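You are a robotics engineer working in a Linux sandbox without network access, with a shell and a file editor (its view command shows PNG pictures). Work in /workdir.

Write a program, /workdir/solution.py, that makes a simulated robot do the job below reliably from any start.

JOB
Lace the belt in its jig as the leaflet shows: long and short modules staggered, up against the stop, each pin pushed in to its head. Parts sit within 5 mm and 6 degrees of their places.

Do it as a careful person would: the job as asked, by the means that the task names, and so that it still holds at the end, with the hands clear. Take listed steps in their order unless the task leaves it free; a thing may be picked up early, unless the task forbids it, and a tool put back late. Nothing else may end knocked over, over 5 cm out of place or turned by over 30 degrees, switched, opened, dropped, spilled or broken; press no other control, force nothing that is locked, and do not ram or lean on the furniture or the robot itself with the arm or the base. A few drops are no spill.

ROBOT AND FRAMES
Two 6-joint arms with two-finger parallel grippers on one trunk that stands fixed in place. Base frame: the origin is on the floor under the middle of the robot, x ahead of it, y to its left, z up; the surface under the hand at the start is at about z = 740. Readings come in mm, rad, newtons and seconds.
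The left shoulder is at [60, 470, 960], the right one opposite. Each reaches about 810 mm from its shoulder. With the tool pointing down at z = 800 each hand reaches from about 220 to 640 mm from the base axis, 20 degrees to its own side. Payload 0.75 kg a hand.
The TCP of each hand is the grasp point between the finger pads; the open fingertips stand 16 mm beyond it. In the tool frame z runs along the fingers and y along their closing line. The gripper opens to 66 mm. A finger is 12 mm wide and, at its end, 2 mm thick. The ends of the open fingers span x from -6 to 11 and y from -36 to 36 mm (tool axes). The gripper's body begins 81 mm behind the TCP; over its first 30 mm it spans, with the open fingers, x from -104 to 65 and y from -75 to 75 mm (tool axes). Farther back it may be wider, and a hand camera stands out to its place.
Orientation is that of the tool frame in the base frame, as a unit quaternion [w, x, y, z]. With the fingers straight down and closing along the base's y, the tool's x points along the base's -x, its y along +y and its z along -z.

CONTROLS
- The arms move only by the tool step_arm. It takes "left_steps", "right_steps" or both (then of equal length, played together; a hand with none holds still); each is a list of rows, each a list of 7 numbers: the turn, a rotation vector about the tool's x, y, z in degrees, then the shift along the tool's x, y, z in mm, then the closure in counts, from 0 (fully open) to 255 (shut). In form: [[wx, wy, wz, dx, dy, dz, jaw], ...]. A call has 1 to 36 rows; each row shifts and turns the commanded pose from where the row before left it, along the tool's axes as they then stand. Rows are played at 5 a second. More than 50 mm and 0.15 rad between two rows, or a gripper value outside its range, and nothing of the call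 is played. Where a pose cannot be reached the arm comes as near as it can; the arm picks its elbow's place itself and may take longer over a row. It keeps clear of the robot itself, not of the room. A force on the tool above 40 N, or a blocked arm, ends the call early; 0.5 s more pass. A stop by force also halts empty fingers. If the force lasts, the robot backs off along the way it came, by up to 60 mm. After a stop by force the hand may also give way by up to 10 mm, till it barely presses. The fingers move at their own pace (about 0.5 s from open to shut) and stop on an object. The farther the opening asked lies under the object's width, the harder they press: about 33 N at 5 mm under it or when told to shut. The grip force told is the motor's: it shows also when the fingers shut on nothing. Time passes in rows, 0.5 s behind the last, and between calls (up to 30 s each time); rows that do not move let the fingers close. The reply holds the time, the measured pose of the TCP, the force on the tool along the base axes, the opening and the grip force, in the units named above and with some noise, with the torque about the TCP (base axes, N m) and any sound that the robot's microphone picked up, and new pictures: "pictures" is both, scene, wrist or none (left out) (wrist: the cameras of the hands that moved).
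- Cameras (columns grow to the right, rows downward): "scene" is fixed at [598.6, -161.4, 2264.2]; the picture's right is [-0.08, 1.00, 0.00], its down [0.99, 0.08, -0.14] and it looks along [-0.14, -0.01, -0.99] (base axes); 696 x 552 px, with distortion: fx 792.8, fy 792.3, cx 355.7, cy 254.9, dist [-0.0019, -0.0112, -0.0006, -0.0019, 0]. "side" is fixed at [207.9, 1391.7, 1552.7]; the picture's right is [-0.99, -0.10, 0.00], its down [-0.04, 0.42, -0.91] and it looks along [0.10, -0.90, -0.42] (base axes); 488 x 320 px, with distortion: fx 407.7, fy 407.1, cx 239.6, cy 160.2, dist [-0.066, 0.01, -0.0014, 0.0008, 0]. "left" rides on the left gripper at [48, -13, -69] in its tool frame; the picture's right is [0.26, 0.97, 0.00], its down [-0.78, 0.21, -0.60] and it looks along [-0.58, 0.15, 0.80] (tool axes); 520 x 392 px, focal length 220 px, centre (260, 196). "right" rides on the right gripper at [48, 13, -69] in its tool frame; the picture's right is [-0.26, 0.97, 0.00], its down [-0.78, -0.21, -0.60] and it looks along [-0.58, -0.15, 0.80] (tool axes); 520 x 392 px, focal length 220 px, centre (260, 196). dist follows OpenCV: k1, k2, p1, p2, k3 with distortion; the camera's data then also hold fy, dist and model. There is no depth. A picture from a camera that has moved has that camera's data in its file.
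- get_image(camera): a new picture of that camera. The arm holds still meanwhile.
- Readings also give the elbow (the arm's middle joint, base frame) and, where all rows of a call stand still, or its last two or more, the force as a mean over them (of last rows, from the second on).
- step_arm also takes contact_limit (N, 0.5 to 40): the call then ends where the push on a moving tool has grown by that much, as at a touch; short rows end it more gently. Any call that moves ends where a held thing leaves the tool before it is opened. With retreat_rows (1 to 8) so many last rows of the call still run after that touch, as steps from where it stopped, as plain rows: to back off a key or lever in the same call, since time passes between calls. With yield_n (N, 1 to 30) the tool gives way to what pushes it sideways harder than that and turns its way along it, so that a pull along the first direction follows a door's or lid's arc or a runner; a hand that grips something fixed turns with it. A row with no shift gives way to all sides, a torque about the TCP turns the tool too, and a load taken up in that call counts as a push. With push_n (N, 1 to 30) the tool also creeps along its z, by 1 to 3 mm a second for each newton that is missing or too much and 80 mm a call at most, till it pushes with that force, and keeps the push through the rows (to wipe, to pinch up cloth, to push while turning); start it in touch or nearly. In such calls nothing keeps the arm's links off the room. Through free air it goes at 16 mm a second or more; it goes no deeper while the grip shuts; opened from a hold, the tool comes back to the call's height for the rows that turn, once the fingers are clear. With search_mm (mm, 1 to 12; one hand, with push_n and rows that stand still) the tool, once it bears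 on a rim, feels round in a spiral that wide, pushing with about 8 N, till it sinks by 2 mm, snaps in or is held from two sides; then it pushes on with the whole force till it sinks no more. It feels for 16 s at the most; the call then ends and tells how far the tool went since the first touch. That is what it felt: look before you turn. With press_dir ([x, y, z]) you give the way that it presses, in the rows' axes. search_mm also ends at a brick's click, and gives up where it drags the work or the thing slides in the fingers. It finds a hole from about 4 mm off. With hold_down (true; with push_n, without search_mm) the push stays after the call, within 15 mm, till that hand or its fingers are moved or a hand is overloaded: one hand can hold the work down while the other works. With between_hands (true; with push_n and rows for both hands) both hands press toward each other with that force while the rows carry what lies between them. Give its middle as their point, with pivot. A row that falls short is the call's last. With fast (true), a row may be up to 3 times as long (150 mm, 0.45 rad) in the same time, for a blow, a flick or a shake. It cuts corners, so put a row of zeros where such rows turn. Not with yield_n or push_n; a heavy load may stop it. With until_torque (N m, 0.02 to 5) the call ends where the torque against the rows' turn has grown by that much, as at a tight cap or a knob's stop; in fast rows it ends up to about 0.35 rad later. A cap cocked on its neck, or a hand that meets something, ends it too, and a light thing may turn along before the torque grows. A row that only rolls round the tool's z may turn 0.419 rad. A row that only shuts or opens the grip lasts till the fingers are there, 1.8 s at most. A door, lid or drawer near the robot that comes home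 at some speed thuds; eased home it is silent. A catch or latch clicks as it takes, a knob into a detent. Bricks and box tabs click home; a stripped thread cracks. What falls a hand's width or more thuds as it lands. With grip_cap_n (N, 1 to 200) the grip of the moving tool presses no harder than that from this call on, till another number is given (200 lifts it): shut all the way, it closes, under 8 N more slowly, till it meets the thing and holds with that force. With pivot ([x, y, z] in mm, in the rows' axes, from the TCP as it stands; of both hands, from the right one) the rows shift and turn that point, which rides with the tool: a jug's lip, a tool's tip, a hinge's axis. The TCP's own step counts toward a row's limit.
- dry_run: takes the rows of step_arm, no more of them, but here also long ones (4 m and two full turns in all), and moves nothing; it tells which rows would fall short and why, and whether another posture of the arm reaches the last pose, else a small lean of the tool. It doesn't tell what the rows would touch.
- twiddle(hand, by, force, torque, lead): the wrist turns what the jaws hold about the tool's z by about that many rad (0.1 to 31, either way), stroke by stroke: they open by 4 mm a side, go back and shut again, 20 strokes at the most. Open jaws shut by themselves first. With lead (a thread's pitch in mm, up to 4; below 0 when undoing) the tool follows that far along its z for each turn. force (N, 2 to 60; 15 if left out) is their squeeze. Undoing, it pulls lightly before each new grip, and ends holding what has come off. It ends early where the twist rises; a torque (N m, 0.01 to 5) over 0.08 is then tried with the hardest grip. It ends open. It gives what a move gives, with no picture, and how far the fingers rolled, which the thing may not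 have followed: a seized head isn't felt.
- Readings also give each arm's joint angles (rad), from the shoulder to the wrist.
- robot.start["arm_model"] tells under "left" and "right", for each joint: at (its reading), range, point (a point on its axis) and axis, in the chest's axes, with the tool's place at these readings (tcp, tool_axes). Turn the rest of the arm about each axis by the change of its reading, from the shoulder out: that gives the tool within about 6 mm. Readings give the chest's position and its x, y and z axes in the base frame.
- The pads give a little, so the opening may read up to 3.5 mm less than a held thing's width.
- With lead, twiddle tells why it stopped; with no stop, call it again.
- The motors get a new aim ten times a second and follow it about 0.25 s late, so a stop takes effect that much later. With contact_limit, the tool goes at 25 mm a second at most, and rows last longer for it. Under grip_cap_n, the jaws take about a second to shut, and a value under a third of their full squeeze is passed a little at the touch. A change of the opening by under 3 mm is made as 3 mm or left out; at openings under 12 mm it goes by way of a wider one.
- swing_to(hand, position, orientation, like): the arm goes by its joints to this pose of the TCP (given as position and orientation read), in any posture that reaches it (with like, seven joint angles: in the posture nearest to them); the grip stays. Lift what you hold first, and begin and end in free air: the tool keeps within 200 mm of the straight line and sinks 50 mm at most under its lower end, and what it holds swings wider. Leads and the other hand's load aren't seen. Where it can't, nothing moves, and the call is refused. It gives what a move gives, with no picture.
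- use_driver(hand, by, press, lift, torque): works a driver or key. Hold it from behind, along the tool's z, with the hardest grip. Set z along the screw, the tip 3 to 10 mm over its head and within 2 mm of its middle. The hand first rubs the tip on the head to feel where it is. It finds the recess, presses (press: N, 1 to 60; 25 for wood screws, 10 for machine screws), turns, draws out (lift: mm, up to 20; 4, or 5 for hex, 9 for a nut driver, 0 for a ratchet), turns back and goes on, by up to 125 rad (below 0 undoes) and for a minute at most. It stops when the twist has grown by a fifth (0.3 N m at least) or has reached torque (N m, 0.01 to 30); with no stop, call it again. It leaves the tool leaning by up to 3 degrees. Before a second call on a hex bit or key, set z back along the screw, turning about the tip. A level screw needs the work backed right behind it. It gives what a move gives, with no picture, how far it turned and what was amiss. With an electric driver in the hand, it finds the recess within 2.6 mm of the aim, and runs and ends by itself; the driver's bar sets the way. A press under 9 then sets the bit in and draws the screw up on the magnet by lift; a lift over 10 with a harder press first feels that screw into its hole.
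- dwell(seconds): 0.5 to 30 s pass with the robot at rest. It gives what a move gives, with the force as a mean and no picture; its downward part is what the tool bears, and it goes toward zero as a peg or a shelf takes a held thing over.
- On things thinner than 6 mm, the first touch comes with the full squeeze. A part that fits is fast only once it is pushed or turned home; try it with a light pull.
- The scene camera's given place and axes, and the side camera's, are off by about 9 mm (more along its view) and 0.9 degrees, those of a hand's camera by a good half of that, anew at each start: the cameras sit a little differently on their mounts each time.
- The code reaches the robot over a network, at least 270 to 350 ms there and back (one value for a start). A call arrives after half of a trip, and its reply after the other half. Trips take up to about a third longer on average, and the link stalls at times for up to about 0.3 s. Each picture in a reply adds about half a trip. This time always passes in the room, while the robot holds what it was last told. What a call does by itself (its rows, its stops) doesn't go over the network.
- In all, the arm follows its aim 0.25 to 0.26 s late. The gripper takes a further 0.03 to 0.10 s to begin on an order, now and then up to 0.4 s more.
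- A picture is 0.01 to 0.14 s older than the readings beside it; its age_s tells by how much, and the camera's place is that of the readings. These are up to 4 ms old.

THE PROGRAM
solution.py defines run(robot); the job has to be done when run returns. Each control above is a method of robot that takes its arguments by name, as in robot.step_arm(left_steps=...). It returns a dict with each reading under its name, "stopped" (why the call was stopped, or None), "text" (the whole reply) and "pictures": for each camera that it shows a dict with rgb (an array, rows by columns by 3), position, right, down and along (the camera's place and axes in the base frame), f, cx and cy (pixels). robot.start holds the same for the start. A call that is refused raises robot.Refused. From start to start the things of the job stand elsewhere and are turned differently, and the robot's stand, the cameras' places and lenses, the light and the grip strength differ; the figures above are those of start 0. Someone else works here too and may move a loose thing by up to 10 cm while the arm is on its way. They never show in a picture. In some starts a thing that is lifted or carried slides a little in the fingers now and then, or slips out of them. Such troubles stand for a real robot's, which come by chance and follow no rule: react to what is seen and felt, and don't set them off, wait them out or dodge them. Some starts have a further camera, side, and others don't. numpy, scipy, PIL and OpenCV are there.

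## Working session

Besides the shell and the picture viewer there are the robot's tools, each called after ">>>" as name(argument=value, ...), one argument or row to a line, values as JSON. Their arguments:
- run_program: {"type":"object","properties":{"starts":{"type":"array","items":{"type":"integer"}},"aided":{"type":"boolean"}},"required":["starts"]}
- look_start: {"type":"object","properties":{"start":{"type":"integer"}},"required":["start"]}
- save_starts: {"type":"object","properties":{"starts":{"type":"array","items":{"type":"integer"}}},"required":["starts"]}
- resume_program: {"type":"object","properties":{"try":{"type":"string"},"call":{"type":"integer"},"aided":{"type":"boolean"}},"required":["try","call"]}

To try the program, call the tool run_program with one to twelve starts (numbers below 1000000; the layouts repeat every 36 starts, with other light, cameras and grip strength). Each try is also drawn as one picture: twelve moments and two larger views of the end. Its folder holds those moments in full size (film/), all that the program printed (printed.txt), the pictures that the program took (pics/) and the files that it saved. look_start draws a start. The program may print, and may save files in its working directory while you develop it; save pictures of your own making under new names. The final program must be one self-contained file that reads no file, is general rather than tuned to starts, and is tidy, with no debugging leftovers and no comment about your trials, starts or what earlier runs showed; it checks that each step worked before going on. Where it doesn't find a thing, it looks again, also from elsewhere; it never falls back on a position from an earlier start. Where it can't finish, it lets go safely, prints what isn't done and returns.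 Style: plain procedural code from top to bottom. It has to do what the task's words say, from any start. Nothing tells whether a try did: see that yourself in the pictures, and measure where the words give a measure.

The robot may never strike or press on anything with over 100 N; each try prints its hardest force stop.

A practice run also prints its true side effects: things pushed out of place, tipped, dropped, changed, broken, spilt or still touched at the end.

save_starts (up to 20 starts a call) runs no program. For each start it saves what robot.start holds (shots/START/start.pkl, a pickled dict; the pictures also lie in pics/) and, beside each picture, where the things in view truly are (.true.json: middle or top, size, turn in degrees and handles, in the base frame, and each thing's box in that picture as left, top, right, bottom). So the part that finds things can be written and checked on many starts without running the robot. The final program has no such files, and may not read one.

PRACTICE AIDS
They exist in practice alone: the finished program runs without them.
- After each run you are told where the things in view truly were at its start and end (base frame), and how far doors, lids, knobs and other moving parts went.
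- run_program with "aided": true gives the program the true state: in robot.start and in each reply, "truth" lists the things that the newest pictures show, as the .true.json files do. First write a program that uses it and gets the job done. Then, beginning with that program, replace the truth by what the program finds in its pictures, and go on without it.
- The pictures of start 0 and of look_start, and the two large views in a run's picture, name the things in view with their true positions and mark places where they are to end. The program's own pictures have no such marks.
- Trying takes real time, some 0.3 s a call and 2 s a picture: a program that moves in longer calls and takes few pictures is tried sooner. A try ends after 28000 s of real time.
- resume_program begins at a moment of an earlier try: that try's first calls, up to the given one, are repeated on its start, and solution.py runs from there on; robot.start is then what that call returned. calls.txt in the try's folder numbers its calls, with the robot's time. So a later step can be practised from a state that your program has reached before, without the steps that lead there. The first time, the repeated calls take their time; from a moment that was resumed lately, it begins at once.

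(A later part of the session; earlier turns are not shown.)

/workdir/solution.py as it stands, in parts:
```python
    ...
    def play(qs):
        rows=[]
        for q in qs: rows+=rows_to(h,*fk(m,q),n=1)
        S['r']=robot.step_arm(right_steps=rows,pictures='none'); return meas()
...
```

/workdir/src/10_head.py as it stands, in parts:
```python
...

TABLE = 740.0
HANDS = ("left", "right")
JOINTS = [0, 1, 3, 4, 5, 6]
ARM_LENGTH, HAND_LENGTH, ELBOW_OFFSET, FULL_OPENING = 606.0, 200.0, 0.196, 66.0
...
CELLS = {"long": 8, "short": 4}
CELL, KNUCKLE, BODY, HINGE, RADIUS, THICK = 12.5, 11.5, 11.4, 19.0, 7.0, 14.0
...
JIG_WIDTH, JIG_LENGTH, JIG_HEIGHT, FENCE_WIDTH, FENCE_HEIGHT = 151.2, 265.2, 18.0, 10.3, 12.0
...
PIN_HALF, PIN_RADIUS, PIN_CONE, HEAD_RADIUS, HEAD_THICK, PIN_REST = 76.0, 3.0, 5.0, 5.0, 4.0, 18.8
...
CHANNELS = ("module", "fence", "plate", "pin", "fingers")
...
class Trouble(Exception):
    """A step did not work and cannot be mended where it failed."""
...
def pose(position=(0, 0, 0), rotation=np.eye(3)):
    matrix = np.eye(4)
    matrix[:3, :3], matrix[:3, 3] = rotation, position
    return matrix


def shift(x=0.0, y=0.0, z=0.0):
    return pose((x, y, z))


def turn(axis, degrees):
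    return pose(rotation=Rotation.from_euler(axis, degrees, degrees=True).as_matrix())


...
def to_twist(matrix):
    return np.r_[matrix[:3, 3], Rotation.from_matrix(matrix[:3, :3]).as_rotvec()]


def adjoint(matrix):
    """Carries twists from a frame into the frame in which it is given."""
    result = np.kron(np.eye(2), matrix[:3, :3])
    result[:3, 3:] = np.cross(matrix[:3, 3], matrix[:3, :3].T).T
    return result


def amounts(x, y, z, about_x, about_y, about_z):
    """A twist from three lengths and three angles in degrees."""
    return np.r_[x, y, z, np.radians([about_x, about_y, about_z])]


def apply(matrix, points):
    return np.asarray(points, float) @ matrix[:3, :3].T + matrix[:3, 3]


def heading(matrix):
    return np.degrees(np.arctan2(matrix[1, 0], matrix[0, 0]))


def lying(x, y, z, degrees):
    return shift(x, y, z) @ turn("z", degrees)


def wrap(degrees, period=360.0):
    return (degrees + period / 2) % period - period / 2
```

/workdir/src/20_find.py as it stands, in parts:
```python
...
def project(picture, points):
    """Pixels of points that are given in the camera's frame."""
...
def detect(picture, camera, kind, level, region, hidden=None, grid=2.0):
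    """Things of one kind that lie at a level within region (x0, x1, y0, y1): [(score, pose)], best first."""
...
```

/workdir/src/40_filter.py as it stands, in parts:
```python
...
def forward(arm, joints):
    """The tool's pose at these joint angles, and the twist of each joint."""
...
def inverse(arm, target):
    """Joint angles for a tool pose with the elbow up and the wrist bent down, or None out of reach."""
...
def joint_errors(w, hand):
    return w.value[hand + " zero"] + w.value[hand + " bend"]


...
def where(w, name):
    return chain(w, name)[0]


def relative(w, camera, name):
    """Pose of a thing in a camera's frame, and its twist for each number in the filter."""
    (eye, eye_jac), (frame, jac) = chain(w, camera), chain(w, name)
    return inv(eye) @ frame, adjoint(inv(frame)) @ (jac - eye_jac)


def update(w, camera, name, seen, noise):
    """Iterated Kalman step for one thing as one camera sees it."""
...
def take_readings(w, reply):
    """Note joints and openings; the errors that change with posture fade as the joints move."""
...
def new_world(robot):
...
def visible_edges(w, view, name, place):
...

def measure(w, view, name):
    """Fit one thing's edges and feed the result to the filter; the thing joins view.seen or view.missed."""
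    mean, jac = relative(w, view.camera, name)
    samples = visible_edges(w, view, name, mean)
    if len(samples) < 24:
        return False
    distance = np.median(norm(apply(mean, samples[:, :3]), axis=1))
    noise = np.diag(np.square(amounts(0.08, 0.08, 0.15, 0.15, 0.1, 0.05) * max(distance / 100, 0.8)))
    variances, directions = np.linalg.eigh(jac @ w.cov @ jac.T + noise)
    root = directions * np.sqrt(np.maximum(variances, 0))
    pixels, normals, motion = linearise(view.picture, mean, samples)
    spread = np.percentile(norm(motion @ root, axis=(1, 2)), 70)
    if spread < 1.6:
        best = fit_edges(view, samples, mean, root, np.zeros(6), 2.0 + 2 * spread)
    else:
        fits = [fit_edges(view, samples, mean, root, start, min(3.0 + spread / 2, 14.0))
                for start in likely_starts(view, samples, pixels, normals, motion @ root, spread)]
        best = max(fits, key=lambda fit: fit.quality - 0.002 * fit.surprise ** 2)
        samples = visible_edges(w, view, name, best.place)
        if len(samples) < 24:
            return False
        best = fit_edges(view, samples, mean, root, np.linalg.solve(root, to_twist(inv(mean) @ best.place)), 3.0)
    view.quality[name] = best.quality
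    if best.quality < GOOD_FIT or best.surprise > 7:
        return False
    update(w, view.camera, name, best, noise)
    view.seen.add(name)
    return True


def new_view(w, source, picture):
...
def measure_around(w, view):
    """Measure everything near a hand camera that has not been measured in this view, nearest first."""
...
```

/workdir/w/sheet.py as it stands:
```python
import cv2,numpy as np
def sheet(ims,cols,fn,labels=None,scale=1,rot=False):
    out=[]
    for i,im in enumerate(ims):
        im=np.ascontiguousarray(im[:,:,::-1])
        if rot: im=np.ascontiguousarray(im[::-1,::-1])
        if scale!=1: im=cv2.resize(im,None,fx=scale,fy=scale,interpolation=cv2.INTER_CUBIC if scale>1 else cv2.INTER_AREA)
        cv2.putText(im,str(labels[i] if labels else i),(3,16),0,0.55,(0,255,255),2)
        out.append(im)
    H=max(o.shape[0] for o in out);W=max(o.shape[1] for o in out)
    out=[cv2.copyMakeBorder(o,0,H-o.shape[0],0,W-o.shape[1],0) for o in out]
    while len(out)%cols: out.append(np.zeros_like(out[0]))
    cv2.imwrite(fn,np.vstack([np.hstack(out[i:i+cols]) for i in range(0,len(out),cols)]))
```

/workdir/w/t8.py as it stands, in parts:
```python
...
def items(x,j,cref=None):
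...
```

```bash
cd /workdir; cat > src/50_search.py <<'E'
# ---------------------------------------------------------------- searching

def loose(w, kind):
    fixed = [*w.laid.values(), *w.laced]
    return [name for name in w.kind if w.kind[name] == kind and name not in fixed and w.parent[name] is None]


def over_plate(w, place, margin=0.0):
    x, y = (inv(where(w, "jig")) @ place)[:2, 3]
    return -margin < x < JIG_WIDTH + margin and -JIG_LENGTH - margin < y < margin


def taken(w, kind, place, but=None):
    """Whether a sighting falls on a thing that is known already."""
    for name, other in w.kind.items():
        offset = np.abs((inv(where(w, name)) @ place)[:2, 3])
        if name != but and (other in CELLS and kind in CELLS and (offset < (CELLS[other] * CELL / 2, 22)).all()
                            or other == kind == "pin" and (offset < (90, 9)).all()):
            return True
    return False


def anchor(w, view, name, place, spread):
    """Take a rough sighting, level and with this spread in mm, as a measurement; then try the edges."""
    saved = dict(w.value), w.cov.copy()
    information = np.diag([spread ** -2, spread ** -2, 0, 0, 0, np.radians(2.5) ** -2])
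    sighting = SimpleNamespace(place=inv(where(w, view.camera)) @ place, information=information, pull=np.zeros(6))
    update(w, view.camera, name, sighting, np.zeros((6, 6)))
    if measure(w, view, name):
        return True
    w.value, w.cov = saved
    return False


def head_first(view, camera, place):
    """The pose of a sighted pin, turned so that its x points to the end that shows the head."""
    ends = [apply(place, [(end * x, y, 0) for x in np.arange(66, 82, 1.0) for y in np.arange(-7, 7.1, 0.5)])
            for end in (1, -1)]
    pixels = project(view.picture, apply(inv(camera), ends)).astype(np.float32)
    if (pixels < 0).any() or (pixels > view.hidden.shape[::-1]).any():
        return place
    blue = np.clip(cv2.remap(view.channels[CHANNELS.index("pin")], pixels, None, cv2.INTER_LINEAR) / 70, 0, 1)
    blue = blue.reshape(2, 16, -1).sum(2).max(1)
    return place @ turn("z", 180) if blue[1] > 1.25 * blue[0] else place


def spot(w, view, name):
    """Find a thing that a hand camera does not show where it was expected."""
    kind, guess, camera = w.kind[name], where(w, name), where(w, view.camera)
    (x, y, z), reach = guess[:3, 3], 340 if kind == "jig" else 210
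    found = detect(view.picture, camera, kind, z, (x - reach, x + reach, y - reach, y + reach), view.hidden)
    places = [place for score, place in found if score > 0.6 and not taken(w, kind, place, name)]
    places = [place @ turn("z", 180) if abs(wrap(heading(place) - heading(guess))) > 90 else place for place in places]
    places.sort(key=lambda place: norm(place[:3, 3] - guess[:3, 3]) + abs(wrap(heading(place) - heading(guess))))
    jac = relative(w, view.camera, name)[1]
    calibrated = np.trace((jac @ w.cov @ jac.T)[:2, :2]) < 10 ** 2
    for place in places[:2]:
        saved = dict(w.value), w.cov.copy()
        if calibrated and kind != "jig":
            put(w, name, place, loose_spread(kind))
        if anchor(w, view, name, place, 4.0):
            return True
        w.value, w.cov = saved
    return False


def loose_spread(kind):
    return amounts(60, 60, 1.0, 0, 0.3, 30) if kind == "pin" else amounts(60, 60, 0.05, 0.05, 0.05, 30)


def find_jig(w, view):
    for score, place in detect(view.picture, where(w, view.camera), "jig", TABLE + JIG_HEIGHT, BENCH)[:1]:
        put(w, "jig", place, loose_spread("jig"))
        w.kind["jig"] = "jig"
        if score < 0.65 or not anchor(w, view, "jig", place, 2.5):
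            del w.kind["jig"]
    return "jig" in w.kind


def find_loose(w, view, kind):
    """Enter anew the loose things of one kind that the scene camera shows."""
    for name in loose(w, kind):
        del w.kind[name]
    camera = where(w, view.camera)
    level = TABLE + PIN_REST if kind == "pin" else TABLE
    for score, place in detect(view.picture, camera, kind, level, BENCH):
        if kind in CELLS and over_plate(w, place):
            place = shift(*(camera[:3, 3] - place[:3, 3]) * JIG_HEIGHT / (camera[2, 3] - level)) @ place
        if kind == "pin" and place[1, 0] > 0:
            place = place @ turn("z", 180)
        if score < 0.7 or taken(w, kind, place):
            continue
        name = next(name for name in (f"{kind} {number}" for number in range(1, 99)) if name not in w.kind)
        put(w, name, place, loose_spread(kind))
        w.kind[name] = kind
        if not anchor(w, view, name, place, 2.0):
            del w.kind[name]


def find_leaflet(w, view):
    """Points on the leaflet, which stands beyond the stop and leans away from the robot."""
    corner = where(w, "jig")[:3, 3]
    xs, ys = corner[0] + np.arange(15, 240, 3.0), corner[1] + np.arange(-600, 450, 3.0)
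    plane = np.stack([*np.meshgrid(xs, ys, indexing="ij"), np.full((len(xs), len(ys)), TABLE)], -1)
    pixels = project(view.picture, apply(inv(where(w, view.camera)), plane)).astype(np.float32)
    paper = (cv2.remap(view.channels[CHANNELS.index("module")], pixels, None, cv2.INTER_LINEAR) > 62).astype(np.uint8)
    paper = cv2.morphologyEx(paper, cv2.MORPH_CLOSE, np.ones((2, 2), np.uint8))
    shapes = cv2.findContours(paper, cv2.RETR_EXTERNAL, cv2.CHAIN_APPROX_SIMPLE)[0]
    if not shapes:
        return
    paper = cv2.drawContours(np.zeros_like(paper), [max(shapes, key=cv2.contourArea)], -1, 1, -1)
    paper = cv2.morphologyEx(paper, cv2.MORPH_OPEN, cv2.getStructuringElement(cv2.MORPH_ELLIPSE, (13, 13)))
    columns = np.flatnonzero(paper.any(0))
    if len(columns) < 40:
        return
    front = np.c_[xs[paper.argmax(0)[columns]], ys[columns]]
    inner = front[len(front) // 4:-len(front) // 4]
    line = np.polyfit(inner[:, 1], inner[:, 0], 1)
    foot = front[np.abs(front[:, 0] - np.polyval(line, front[:, 1])) < 8, 1]
    lean = np.array([0.3, -0.3 * line[0], 1.0])
    w.leaflet = np.array([np.array([np.polyval(line, y), y, TABLE]) + height * lean
                          for y in np.linspace(foot[0] - 12, foot[-1] + 12, 25) for height in range(0, 301, 20)])


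E
python - <<'E'
s=open('/workdir/src/10_head.py').read()
s=s.replace('TABLE = 740.0\n','TABLE = 740.0\nBENCH = (150, 860, -960, 540)\n')
open('/workdir/src/10_head.py','w').write(s)
E
cat > w/lib.py <<'E'
import sys,pickle,json,glob,time; sys.path.insert(0,'/workdir/w')
for _f in sorted(glob.glob('/workdir/src/[1-8]*.py')): exec(compile(open(_f).read(),_f,'exec'))
from sheet import sheet
np.set_printoptions(precision=2, suppress=True, linewidth=190)
def overlay(w,view,sc=2,names=None):
    im=view.picture['rgb'].copy()
    cs=cv2.findContours(view.hidden.astype(np.uint8),cv2.RETR_LIST,cv2.CHAIN_APPROX_NONE)[0];cv2.drawContours(im,cs,-1,(255,255,0),1)
    im=cv2.resize(im,None,fx=sc,fy=sc,interpolation=cv2.INTER_CUBIC)
    for n in names or view.quality:
        if n not in w.kind and 'fingers' not in n: continue
        M=relative(w,view.camera,n)[0];E=visible_edges(w,view,n,M)
        for u in project(view.picture,apply(M,E[:,:3])):
            cv2.circle(im,(int((u[0]+.5)*sc*16-8),int((u[1]+.5)*sc*16-8)),16,(255,0,0) if n in view.seen else (255,0,255),-1,cv2.LINE_AA,4)
    return im
E
cat > w/t12.py <<'E'
exec(open('/workdir/w/lib.py').read())
L=pickle.load(open('runs/005_start0/log.pkl','rb'));st=pickle.load(open('shots/0/start.pkl','rb'))
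w=new_world(SimpleNamespace(start=st));t=time.time()
for h in HANDS:
    v=new_view(w,h,st['pictures'][h]);print(measure(w,v,h+' fingers'),v.quality,w.value[h+' camera'][:3,3])
v=new_view(w,'scene',st['pictures']['scene']);print(find_jig(w,v))
for k in('long','short','pin'): find_loose(w,v,k)
find_leaflet(w,v);print(w.leaflet[[0,-16]],v.quality,time.time()-t)
ims=[overlay(w,v,1.5)]
for i in range(114,143):
    t=time.time();take_readings(w,L[i][4]);v=new_view(w,'right',L[i][4]['pictures']['right'])
    if i<119: measure(w,v,'right fingers');print(v.quality,w.value['right camera'][:3,3]);continue
    if i==119: continue
    if i==120: print('spot',spot(w,v,'jig'))
    measure_around(w,v)
    print(i,{k:round(q,2) for k,q in v.quality.items()},w.value['right zero']*1e3,w.value['right bend']*1e3,round(time.time()-t,1))
    if i in(120,127,137): ims.append(overlay(w,v))
sheet(ims,2,'w/a.png',scale=.9)
for n in w.kind: print(n,where(w,n)[:3,3],round(heading(where(w,n)),1))
print([(t['name'][:5],t['centre'],t['yaw']) for t in json.load(open('shots/0/pics/000_scene.true.json'))['things']])
E
python w/t12.py
```

```text
True {'left fingers': np.float64(1.0)} [ 46.32 -13.57 -73.08]
True {'right fingers': np.float64(0.9903846153846154)} [ 48.35  10.71 -72.92]
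True
[[ 563.81 -526.58  740.  ]
 [ 658.27  -97.58  740.  ]] {'jig': np.float64(0.9965397923875432), 'long 1': np.float64(0.9947916666666666), 'long 2': np.float64(0.96875), 'long 3': np.float64(0.3125), 'short 1': np.float64(0.9230769230769231), 'short 2': np.float64(0.9134615384615384), 'short 3': np.float64(0.27884615384615385), 'pin 1': np.float64(1.0), 'pin 2': np.float64(1.0), 'pin 3': np.float64(1.0), 'pin 4': np.float64(1.0)} 16.696440935134888
{'right fingers': np.float64(1.0)} [ 48.34  10.67 -72.87]
{'right fingers': np.float64(1.0)} [ 48.3   10.64 -72.89]
{'right fingers': np.float64(1.0)} [ 48.24  10.6  -72.94]
{'right fingers': np.float64(0.9230769230769231)} [ 48.21  10.58 -72.97]
{'right fingers': np.float64(0.9230769230769231)} [ 48.18  10.54 -73.  ]
spot False
120 {'jig': np.float64(1.0)} [-11.87 -12.25  16.71  33.08  14.15  40.52] [-0.07 -0.17  0.23  0.57  0.24  0.7 ] 2.2
121 {'jig': np.float64(1.0)} [-10.23 -11.69  14.98  33.28  16.59  43.46] [ 0.19 -0.08  0.09  1.05  0.21  0.32] 0.0
122 {'jig': np.float64(1.0)} [-6.14 -9.63 12.75 34.42 17.21 51.85] [0.23 0.56 0.11 1.25 0.01 0.51] 0.0
123 {'jig': np.float64(0.93)} [ -9.19 -10.03  13.45  34.75  17.53  45.13] [ 0.02  1.14 -0.63  0.6  -1.21 -0.54] 0.0
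124 {'jig': np.float64(0.99)} [ -9.37 -10.18  15.41  31.39  15.73  47.07] [-0.72  2.28 -0.36 -2.3  -1.59  2.15] 0.0
125 {'jig': np.float64(1.0)} [ -9.4  -11.05  16.21  31.77  16.99  46.3 ] [-0.5   1.62 -0.31 -1.66 -0.07  0.49] 0.0
126 {'jig': np.float64(1.0), 'long 1': np.float64(1.0), 'short 1': np.float64(0.98)} [-9.79 -8.42 11.54 33.32 19.29 51.11] [-0.74 -0.45  0.51 -0.09  1.91  0.99] 0.1
127 {'jig': np.float64(1.0), 'short 1': np.float64(0.98), 'long 1': np.float64(0.99), 'long 2': np.float64(0.99), 'short 2': np.float64(0.89)} [ -1.65 -10.54  12.67  32.1   20.93  52.52] [ 0.51 -1.74 -1.25 -2.84  2.79  1.19] 0.1
128 {'jig': np.float64(0.98), 'short 1': np.float64(0.93), 'long 2': np.float64(1.0), 'long 1': np.float64(0.93), 'short 2': np.float64(0.97)} [ 2.18 -8.15  9.62 33.27 20.41 58.24] [-0.55 -0.87  0.08  1.74 -0.86  1.76] 0.1
129 {'short 1': np.float64(1.0), 'jig': np.float64(0.88), 'long 1': np.float64(0.88)} [ 1.78 -6.07  5.79 33.16 21.59 57.63] [ 0.28 -1.13 -1.18  1.91 -1.82  1.52] 0.1
130 {'jig': np.float64(0.94), 'long 2': np.float64(1.0), 'short 1': np.float64(0.96), 'long 1': np.float64(0.99), 'short 2': np.float64(1.0)} [  2.51 -10.08  12.69  33.17  19.1   58.62] [ 0.63  0.59 -1.48  1.94 -1.45  3.9 ] 0.1
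131 {'jig': np.float64(0.98), 'long 2': np.float64(1.0), 'long 1': np.float64(1.0), 'short 1': np.float64(1.0)} [  1.91 -10.92  14.13  33.14  18.74  58.15] [ 0.58  1.45 -2.87  1.22 -2.52  1.65] 0.1
132 {'jig': np.float64(0.94)} [ 1.95 -9.2  11.94 33.45 19.58 59.04] [ 1.33  4.04 -3.18  1.11 -3.89  1.05] 0.0
133 {'jig': np.float64(0.98)} [ 1.14 -8.65 11.09 32.42 19.84 57.51] [-0.    0.02  0.09 -3.59  0.06 -0.4 ] 0.0
134 {'jig': np.float64(1.0)} [ 1.49 -9.01 11.37 32.31 20.02 58.12] [ 0.02 -0.75 -0.12 -3.55  1.39 -0.31] 0.0
135 {'jig': np.float64(1.0)} [ 1.45 -8.58 10.53 32.57 20.65 58.23] [ 0.18 -0.21 -0.82 -0.38  1.43 -0.34] 0.0
136 {'pin 1': np.float64(1.0), 'pin 3': np.float64(1.0), 'pin 2': np.float64(1.0), 'pin 4': np.float64(1.0)} [ 0.89 -8.03  9.08 32.08 21.04 58.06] [-0.31 -1.15 -1.26 -2.34 -0.88  0.39] 0.1
137 {'pin 1': np.float64(1.0), 'pin 2': np.float64(1.0), 'pin 3': np.float64(1.0), 'pin 4': np.float64(0.98)} [ 0.89 -7.43  8.27 32.2  21.46 57.81] [-0.38 -0.14 -1.05 -1.63 -0.7   0.  ] 0.0
138 {'pin 1': np.float64(1.0), 'pin 3': np.float64(1.0), 'pin 2': np.float64(1.0), 'pin 4': np.float64(1.0)} [ 0.86 -7.34  8.21 32.19 21.32 57.92] [-0.37  0.36 -0.95 -1.57 -1.99  0.72] 0.0
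139 {'pin 1': np.float64(1.0), 'pin 3': np.float64(0.99), 'pin 2': np.float64(1.0), 'pin 4': np.float64(1.0)} [ 1.05 -7.39  8.44 32.18 20.95 58.12] [-0.01  1.2  -0.54  0.16 -2.83  0.37] 0.0
140 {'pin 4': np.float64(1.0), 'pin 3': np.float64(1.0), 'pin 1': np.float64(1.0), 'pin 2': np.float64(1.0)} [ 0.89 -6.89  7.93 32.08 21.19 57.97] [-2.38  1.65  0.49 -3.63 -1.03  1.39] 0.0
141 {'pin 3': np.float64(1.0), 'pin 1': np.float64(1.0), 'pin 4': np.float64(1.0), 'pin 2': np.float64(1.0)} [ 0.72 -6.29  7.13 31.81 21.16 57.95] [-3.53  2.73 -1.45 -4.99 -4.76  2.87] 0.0
142 {} [ 0.72 -6.29  7.13 31.81 21.16 57.95] [-1.35  1.04 -0.55 -1.9  -1.82  1.1 ] 0.0
jig [ 522.23 -193.66  757.99] -89.3
long 1 [460.32 -74.39 740.02] -169.6
long 2 [366.41  39.6  739.99] -84.5
short 1 [332.73 -56.1  739.99] -88.8
short 2 [490.51  45.17 740.  ] -102.4
pin 1 [ 371.96 -656.4   759.1 ] -95.9
pin 2 [ 409.91 -660.11  759.5 ] -96.0
pin 3 [ 333.94 -652.49  758.8 ] -95.9
pin 4 [ 295.94 -648.57  758.61] -96.0
[('long ', [292.0, 177.0, 747.0], -100.0), ('short', [278.0, 17.0, 747.0], -76.0), ('long ', [254.0, -96.0, 747.0], 103.0), ('short', [416.0, 138.0, 747.0], -148.0), ('hinge', [299.0, -652.0, 759.0], -97.0), ('long ', [377.0, 36.0, 747.0], -85.0), ('short', [342.0, -60.0, 747.0], -89.0), ('hinge', [336.0, -656.0, 759.0], -97.0), ('long ', [536.0, 189.0, 747.0], -103.0), ('short', [501.0, 40.0, 747.0], -103.0), ('hinge', [374.0, -660.0, 759.0], -97.0), ('long ', [470.0, -79.0, 747.0], -170.0), ('short', [588.0, -22.0, 747.0], -98.0), ('hinge', [412.0, -665.0, 759.0], -97.0)]
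```

View /workdir/w/a.png

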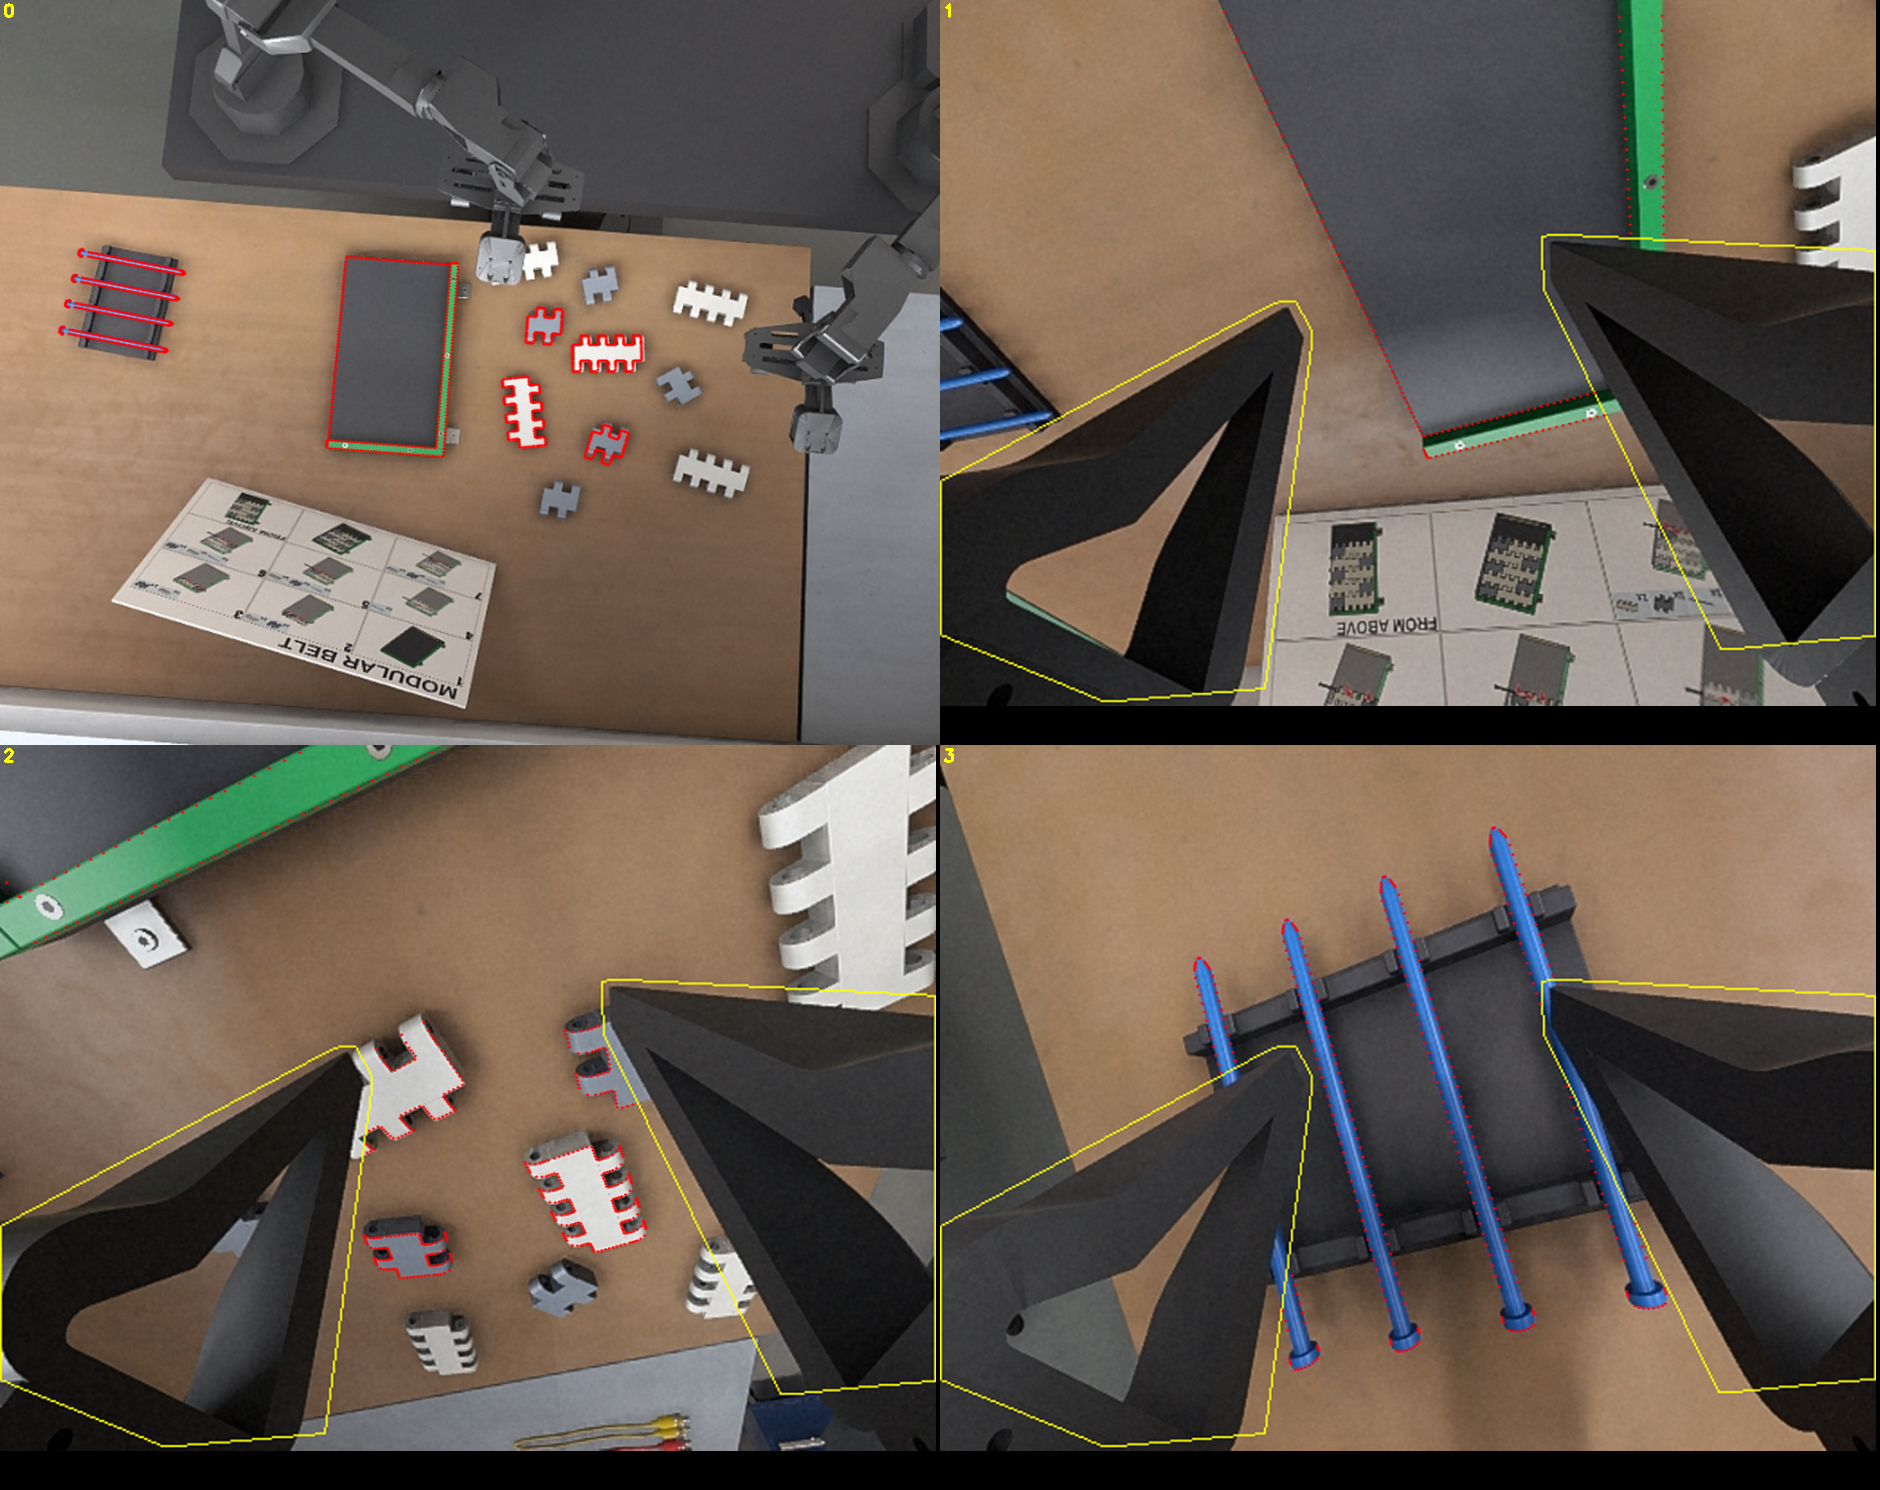

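```bash
cd /workdir; cat > w/t13.py <<'E'
exec(open('/workdir/w/lib.py').read())
st=pickle.load(open('shots/0/start.pkl','rb'))
w=new_world(SimpleNamespace(start=st))
v=new_view(w,'scene',st['pictures']['scene']);print(find_jig(w,v))
cam=where(w,'scene camera')
for kind in('long','short'):
  for i,(sc,p) in enumerate(detect(v.picture,cam,kind,TABLE,BENCH)):
    n=f'{kind} {i}';put(w,n,p,loose_spread(kind));w.kind[n]=kind
    ok=anchor(w,v,n,p,2.0);print(n,round(sc,2),p[:2,3],heading(p),ok,v.quality.get(n),where(w,n)[:3,3],heading(where(w,n)))
sheet([overlay(w,v,5)[750:1750,1550:2650]],1,'w/a.png')
E
python w/t13.py
```

```text
True
long 0 0.95 [ 470. -102.] -170.0 True 0.9947916666666666 [474.38 -88.02 740.  ] -169.80748331729754
long 1 0.94 [378.  14.] -85.0 True 0.96875 [367.06  24.   740.  ] -85.35745934494865
long 2 0.94 [294. 154.] -100.0 False 0.9825581395348837 [294. 154. 740.] -100.0
long 3 0.92 [536. 166.] -105.00000000000001 False 0.96875 [536. 166. 740.] -105.00000000000001
long 4 0.72 [ 256. -118.] -75.0 False 0.3125 [ 256. -118.  740.] -75.0
short 0 0.94 [344. -82.] -89.99999999999999 False 0.9230769230769231 [344. -82. 740.] -89.99999999999999
short 1 0.94 [280.  -6.] -75.0 False 0.9230769230769231 [280.  -6. 740.] -75.0
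short 2 0.94 [502.  18.] -105.00000000000001 False 0.2980769230769231 [502.  18. 740.] -105.00000000000001
short 3 0.93 [416. 116.] -145.0 False 0.9615384615384616 [416. 116. 740.] -145.0
short 4 0.92 [588. -44.] -100.0 False 0.9038461538461539 [588. -44. 740.] -100.0
short 5 0.69 [274. 322.] -70.0 False 0.25961538461538464 [274. 322. 740.] -70.0
short 6 0.57 [466. 306.] -85.0 False 0.2692307692307692 [466. 306. 740.] -85.0
```

View /workdir/w/a.png

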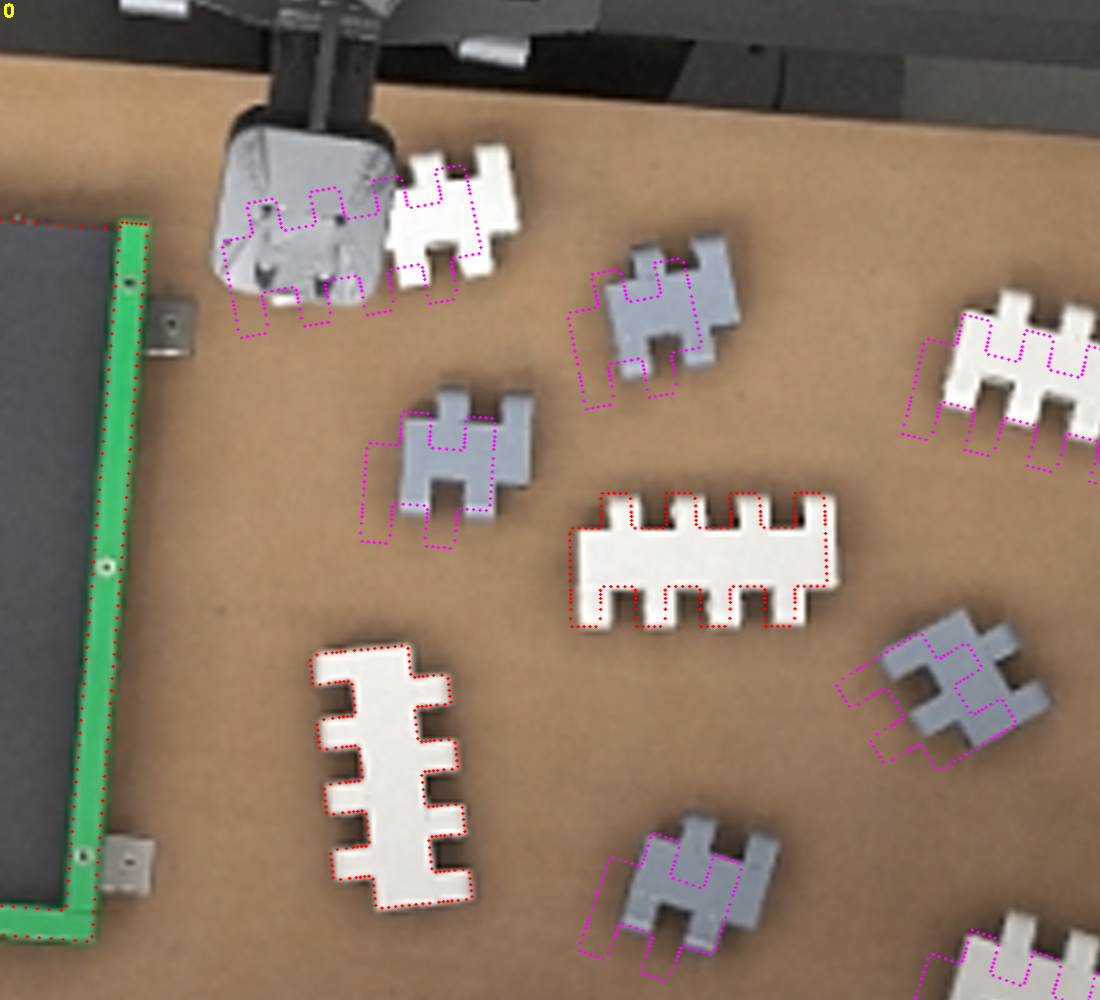

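```bash
cd /workdir; python - <<'E'
s=open('src/40_filter.py').read()
s=s.replace('''    distance = np.median(norm(apply(mean, samples[:, :3]), axis=1))
    noise = np.diag(np.square(amounts(0.08, 0.08, 0.15, 0.15, 0.1, 0.05) * max(distance / 100, 0.8)))
''','''    noise = sighting_noise(samples[:, :3].mean(0), inv(mean)[:3, 3])
''')
s=s.replace('''def measure(w, view, name):''','''def sighting_noise(middle, eye):
    """Covariance of the error that all edges of one thing in one picture share."""
    ray = eye - middle
    far = max(norm(ray) / 100, 0.8)
    along = pose(middle, Rotation.align_vectors([ray], [(0, 0, 1)])[0].as_matrix())
    root = adjoint(along) * amounts(0.08 * far, 0.08 * far, 0.18 * far ** 2, 0.2 * far, 0.2 * far, 0.05 * far)
    return root @ root.T


def measure(w, view, name):''')
open('src/40_filter.py','w').write(s)
s=open('src/50_search.py').read()
s=s.replace('''def anchor(w, view, name, place, spread):
    """Take a rough sighting, level and with this spread in mm, as a measurement; then try the edges."""''','''def anchor(w, view, name, sighted, spread):
    """Take a rough pose in the camera's frame, with this spread in mm, as a measurement; then try the edges."""''')
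s=s.replace("place=inv(where(w, view.camera)) @ place, information","place=sighted, information")
s=s.replace("anchor(w, view, name, place, 4.0)","anchor(w, view, name, inv(camera) @ place, 4.0)")
s=s.replace("anchor(w, view, name, place, 2.0)","anchor(w, view, name, inv(camera) @ place, 2.0)")
s=s.replace('''    for score, place in detect(view.picture, where(w, view.camera), "jig", TABLE + JIG_HEIGHT, BENCH)[:1]:''','''    camera = where(w, view.camera)
    for score, place in detect(view.picture, camera, "jig", TABLE + JIG_HEIGHT, BENCH)[:1]:''')
s=s.replace('anchor(w, view, "jig", place, 2.5)','anchor(w, view, "jig", inv(camera) @ place, 2.5)')
open('src/50_search.py','w').write(s)
E
cat > src/60_move.py <<'E'
# ---------------------------------------------------------------- moving

def joints_for(w, hand, tool, margin=0.03):
    """The readings at which the tool truly has this pose, or None if the arm cannot take it."""
    arm = w.arm[hand]
    joints = inverse(arm, tool)
    if joints is None:
        return None
    joints = joints - joint_errors(w, hand)
    inside = (joints > arm.limits[:, 0] + margin).all() and (joints < arm.limits[:, 1] - margin).all()
    return joints if inside and joints[2] > 0.38 + margin and joints[4] > 0.15 + margin else None


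def clear_of_leaflet(w, tool, margin=12.0):
    points = apply(inv(tool), w.leaflet)
    return not ((points > np.array([-104, -75, -260]) - margin) & (points < np.array([65, 75, -55]) + margin)).all(1).any()


def play_rows(w, hand, commands, **options):
    """Send joint commands as rows of step_arm; False if the robot ended the call early."""
    arm = w.arm[hand]
    for first in range(0, len(commands), 36):
        rows = []
        for joints in commands[first:first + 36]:
            target = forward(arm, joints)[0]
            step = to_twist(inv(arm.command) @ target)
            rows.append([*np.degrees(step[3:]).tolist(), *step[:3].tolist(), arm.jaw])
            arm.command = target
        reply = w.robot.step_arm(**{hand + "_steps": rows}, pictures="none", **options)
        take_readings(w, reply)
        if reply["stopped"]:
            arm.command = forward(arm, arm.joints + arm.play[:, 0])[0]
            arm.play_cov[:, 0, 0] += 0.01 ** 2
            return False
    return True


def learn_play(arm, start, goal, sense):
    """Adapt each joint's lead and dead band to where the last move came to rest."""
    for joint in range(6):
        went = arm.joints[joint] - start[joint]
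        stuck = abs(went) < 0.0004
        arm.play_cov[joint] += np.diag([0.0007 ** 2, 0.0004 ** 2]) * (1 + 60 * norm((goal - start)[:3]))
        if stuck and not sense[joint]:
            continue
        slope = np.array([1.0, sense[joint] or np.sign(went)])
        miss = goal[joint] - arm.joints[joint] + (sense[joint] - slope[1]) * arm.play[joint, 1]
        miss += stuck * sense[joint] * 0.001
        gain = arm.play_cov[joint] @ slope / (slope @ arm.play_cov[joint] @ slope + 0.0015 ** 2)
        arm.play[joint] += gain * np.clip(miss, -0.02, 0.02)
        arm.play[joint, 1] = np.clip(arm.play[joint, 1], 0.0, 0.022)
        arm.play_cov[joint] -= np.outer(gain, slope @ arm.play_cov[joint])


def drive(w, hand, goals, speed=30.0, touching=False):
    """Go through joint readings, each joint led by its dead band, and leave the joints unstrained."""
    arm = w.arm[hand]
    lead, band = arm.play.T
    start, commands = arm.joints, []
    for number, goal in enumerate(goals):
        origin = goals[number - 1] if number else start
        way = goal - origin
        length = max(norm(way[:3]) * 560, norm(way[3:5]) * 340, abs(way[3]) * 280 + abs(way[5]) * 280)
        shares = np.linspace(0, 1, int(length / speed) + 2)[1:]
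        if number == len(goals) - 1 and length / len(shares) > 8:
            shares = np.r_[shares[:-1], 1 - np.array([0.4, 0.12]) / len(shares), 1]
        sense = np.sign(way) * (np.abs(way) > 0.0004)
        commands += [origin + share * way + lead + sense * band for share in shares]
    done = play_rows(w, hand, commands + [commands[-1]] * 2 + [goals[-1] + lead])
    if done and not touching:
        learn_play(arm, start, goals[-1], sense)
    return done


def move(w, hand, tools, speed=30.0, touching=False):
    goals = [joints_for(w, hand, tool, 0.0) for tool in tools]
    if any(goal is None for goal in goals):
        raise Trouble(f"the {hand} arm cannot reach a pose on its way")
    return drive(w, hand, goals, speed, touching)


def nudge(w, hand, point, target, tolerance, touching=False):
    """One small move of a point that rides on the tool; the sticky joints take part only where it pays."""
    arm = w.arm[hand]
    tool, twists = forward(arm, arm.joints + joint_errors(w, hand))
    jac = adjoint(inv(tool @ point)) @ twists / tolerance[:, None]
    error = to_twist(inv(tool @ point) @ target) / tolerance
    options = []
    for big in product((False, True), repeat=3):
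        use, step = np.r_[big, True, True, True], np.zeros(6)
        step[use] = np.linalg.solve(jac[:, use].T @ jac[:, use] + 100 * np.eye(use.sum()), jac[:, use].T @ error)
        scatter = np.where(np.abs(step[:3]) < 0.003, 0.002, 0.0012) * big
        options.append((norm(jac @ step - error) ** 2 + norm(jac[:, :3] * scatter) ** 2, step))
    return drive(w, hand, [arm.joints + min(options, key=lambda option: option[0])[1]], 6.0, touching)


def settle(w, hand, point, target, tolerance, tries=6):
    """Nudge until the point is within tolerance of the target; returns the worst share of the tolerance."""
    for remaining in range(tries, -1, -1):
        worst = np.abs(to_twist(inv(where(w, hand) @ point) @ target) / tolerance).max()
        if worst <= 1 or not remaining or not nudge(w, hand, point, target, tolerance):
            return worst


def raised(tool, height):
    return shift(z=max(height - tool[2, 3], 0.0)) @ tool


def travel(w, hand, tool, height):
    """Rise to a height, cross over by the joints, round the leaflet if need be, and sink to the pose."""
    arm = w.arm[hand]
    here, goal = where(w, hand), joints_for(w, hand, tool, 0.0)
    if goal is None:
        raise Trouble(f"the {hand} arm cannot reach a pose on its way")
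    for back in (0, 60, 120, 180):
        ends = [raised(here, height), shift(x=-back) @ raised(here, height),
                shift(x=-back) @ raised(tool, height), raised(tool, height)]
        goals = [arm.joints, *(joints_for(w, hand, end, 0.0) for end in ends), goal]
        goals = [joints for joints in goals if joints is not None]
        path = np.vstack([np.linspace(a, b, 10) for a, b in zip(goals, goals[1:])])
        if all(clear_of_leaflet(w, forward(arm, joints + joint_errors(w, hand))[0], 5.0) for joints in path):
            break
    goals = [b for a, b in zip(goals, goals[1:]) if norm(b - a) > 0.004]
    return drive(w, hand, goals or [goal])


def set_opening(w, hand, opening):
    arm = w.arm[hand]
    arm.jaw = float(np.round(255 * (1 - opening / FULL_OPENING)))
    take_readings(w, w.robot.step_arm(**{hand + "_steps": [[0, 0, 0, 0, 0, 0, arm.jaw]] * 2}, pictures="none"))


def take_command(w, hand):
    """Make the commanded pose a known one again; the hand must be in free air."""
    arm = w.arm[hand]
    arm.command = forward(arm, arm.joints + arm.play[:, 0])[0]
    orientation = np.roll(Rotation.from_matrix(arm.command[:3, :3]).as_quat(), 1)
    take_readings(w, w.robot.swing_to(hand=hand, position=arm.command[:3, 3].tolist(), orientation=orientation.tolist(),
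                                      like=np.insert(arm.joints, 2, 0.0).tolist()))


def park(w, hand, outward):
    """Put an arm aside, turned outward from straight ahead by so many degrees."""
    arm = w.arm[hand]
    azimuth = outward * np.sign(arm.shoulder[1])
    tool = lying(*arm.shoulder[:2], TABLE + 190, azimuth) @ shift(x=290) @ turn("y", 180)
    if norm(where(w, hand)[:2, 3] - tool[:2, 3]) > 40:
        travel(w, hand, tool, max(where(w, hand)[2, 3], TABLE + 130))


E
cat > w/t14.py <<'E'
exec(open('/workdir/w/lib.py').read())
import os
W={};ims=[]
for s in range(int(sys.argv[1]),36,2):
    st=pickle.load(open(f'shots/{s}/start.pkl','rb'))
    w=new_world(SimpleNamespace(start=st));f=[]
    for h in HANDS:
        v=new_view(w,h,st['pictures'][h]);measure(w,v,h+' fingers');f.append(round(float(v.quality.get(h+' fingers',0)),2))
    v=new_view(w,'scene',st['pictures']['scene']);j=find_jig(w,v)
    if not j:
        print(s,'no jig',v.quality,f,flush=True);continue
    for k in('long','short','pin'): find_loose(w,v,k)
    find_leaflet(w,v)
    print(s,f,[len(loose(w,k)) for k in('long','short','pin')],'minq',round(min(v.quality[n] for n in w.kind),2),'rej',{n:round(float(q),2) for n,q in v.quality.items() if n not in w.kind},w.leaflet[[0,-16],:2].round().tolist() if len(w.leaflet) else None,flush=True)
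    w.robot=None;pickle.dump(w,open(f'w/world{s}.pkl','wb'))
E
export OMP_NUM_THREADS=1 OPENBLAS_NUM_THREADS=1; (python w/t14.py 0 > w/o0.txt 2>&1 &  python w/t14.py 1 > w/o1.txt 2>&1; wait); sort -n w/o0.txt w/o1.txt
```

```text
0 [1.0, 0.99] [5, 5, 4] minq 0.6 rej {} [[584.0, -558.0], [677.0, -129.0]]
1 no jig {} [0.99, 0.97]
2 no jig {} [0.99, 0.97]
3 no jig {} [0.98, 0.95]
4 no jig {} [1.0, 0.96]
5 no jig {} [0.97, 0.93]
6 no jig {} [1.0, 0.99]
7 no jig {} [1.0, 1.0]
8 no jig {} [1.0, 0.99]
9 [1.0, 0.96] [5, 5, 4] minq 0.9 rej {} [[613.0, -329.0], [696.0, 100.0]]
10 no jig {} [0.99, 1.0]
11 [0.98, 0.97] [3, 0, 4] minq 0.96 rej {} [[732.0, -551.0], [597.0, -131.0]]
12 no jig {} [0.96, 0.97]
13 [0.99, 0.99] [4, 2, 4] minq 0.82 rej {} [[680.0, -545.0], [680.0, -104.0]]
14 no jig {} [0.92, 0.93]
15 no jig {} [1.0, 0.99]
16 [0.99, 0.91] [5, 4, 4] minq 0.83 rej {} [[552.0, -496.0], [570.0, -52.0]]
17 no jig {} [1.0, 0.99]
18 no jig {} [0.97, 0.98]
19 [1.0, 0.95] [3, 4, 4] minq 0.81 rej {} [[672.0, -493.0], [587.0, -67.0]]
20 no jig {} [0.99, 1.0]
21 no jig {} [0.98, 1.0]
22 no jig {} [1.0, 0.99]
23 no jig {} [0.98, 0.98]
24 no jig {} [1.0, 1.0]
25 no jig {} [0.96, 0.96]
26 [0.91, 0.88] [3, 4, 4] minq 0.81 rej {} [[644.0, -568.0], [611.0, -145.0]]
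27 [1.0, 0.97] [2, 2, 4] minq 0.74 rej {} [[659.0, -424.0], [585.0, 14.0]]
28 no jig {} [1.0, 0.92]
29 no jig {} [0.99, 0.99]
30 no jig {} [0.98, 0.92]
31 no jig {} [0.97, 0.99]
32 [0.99, 1.0] [4, 5, 4] minq 0.89 rej {} [[592.0, -593.0], [569.0, -152.0]]
33 [0.98, 0.95] [5, 5, 4] minq 0.89 rej {} [[623.0, -432.0], [673.0, 6.0]]
34 no jig {} [0.96, 0.96]
35 no jig {} [0.98, 0.88]
```

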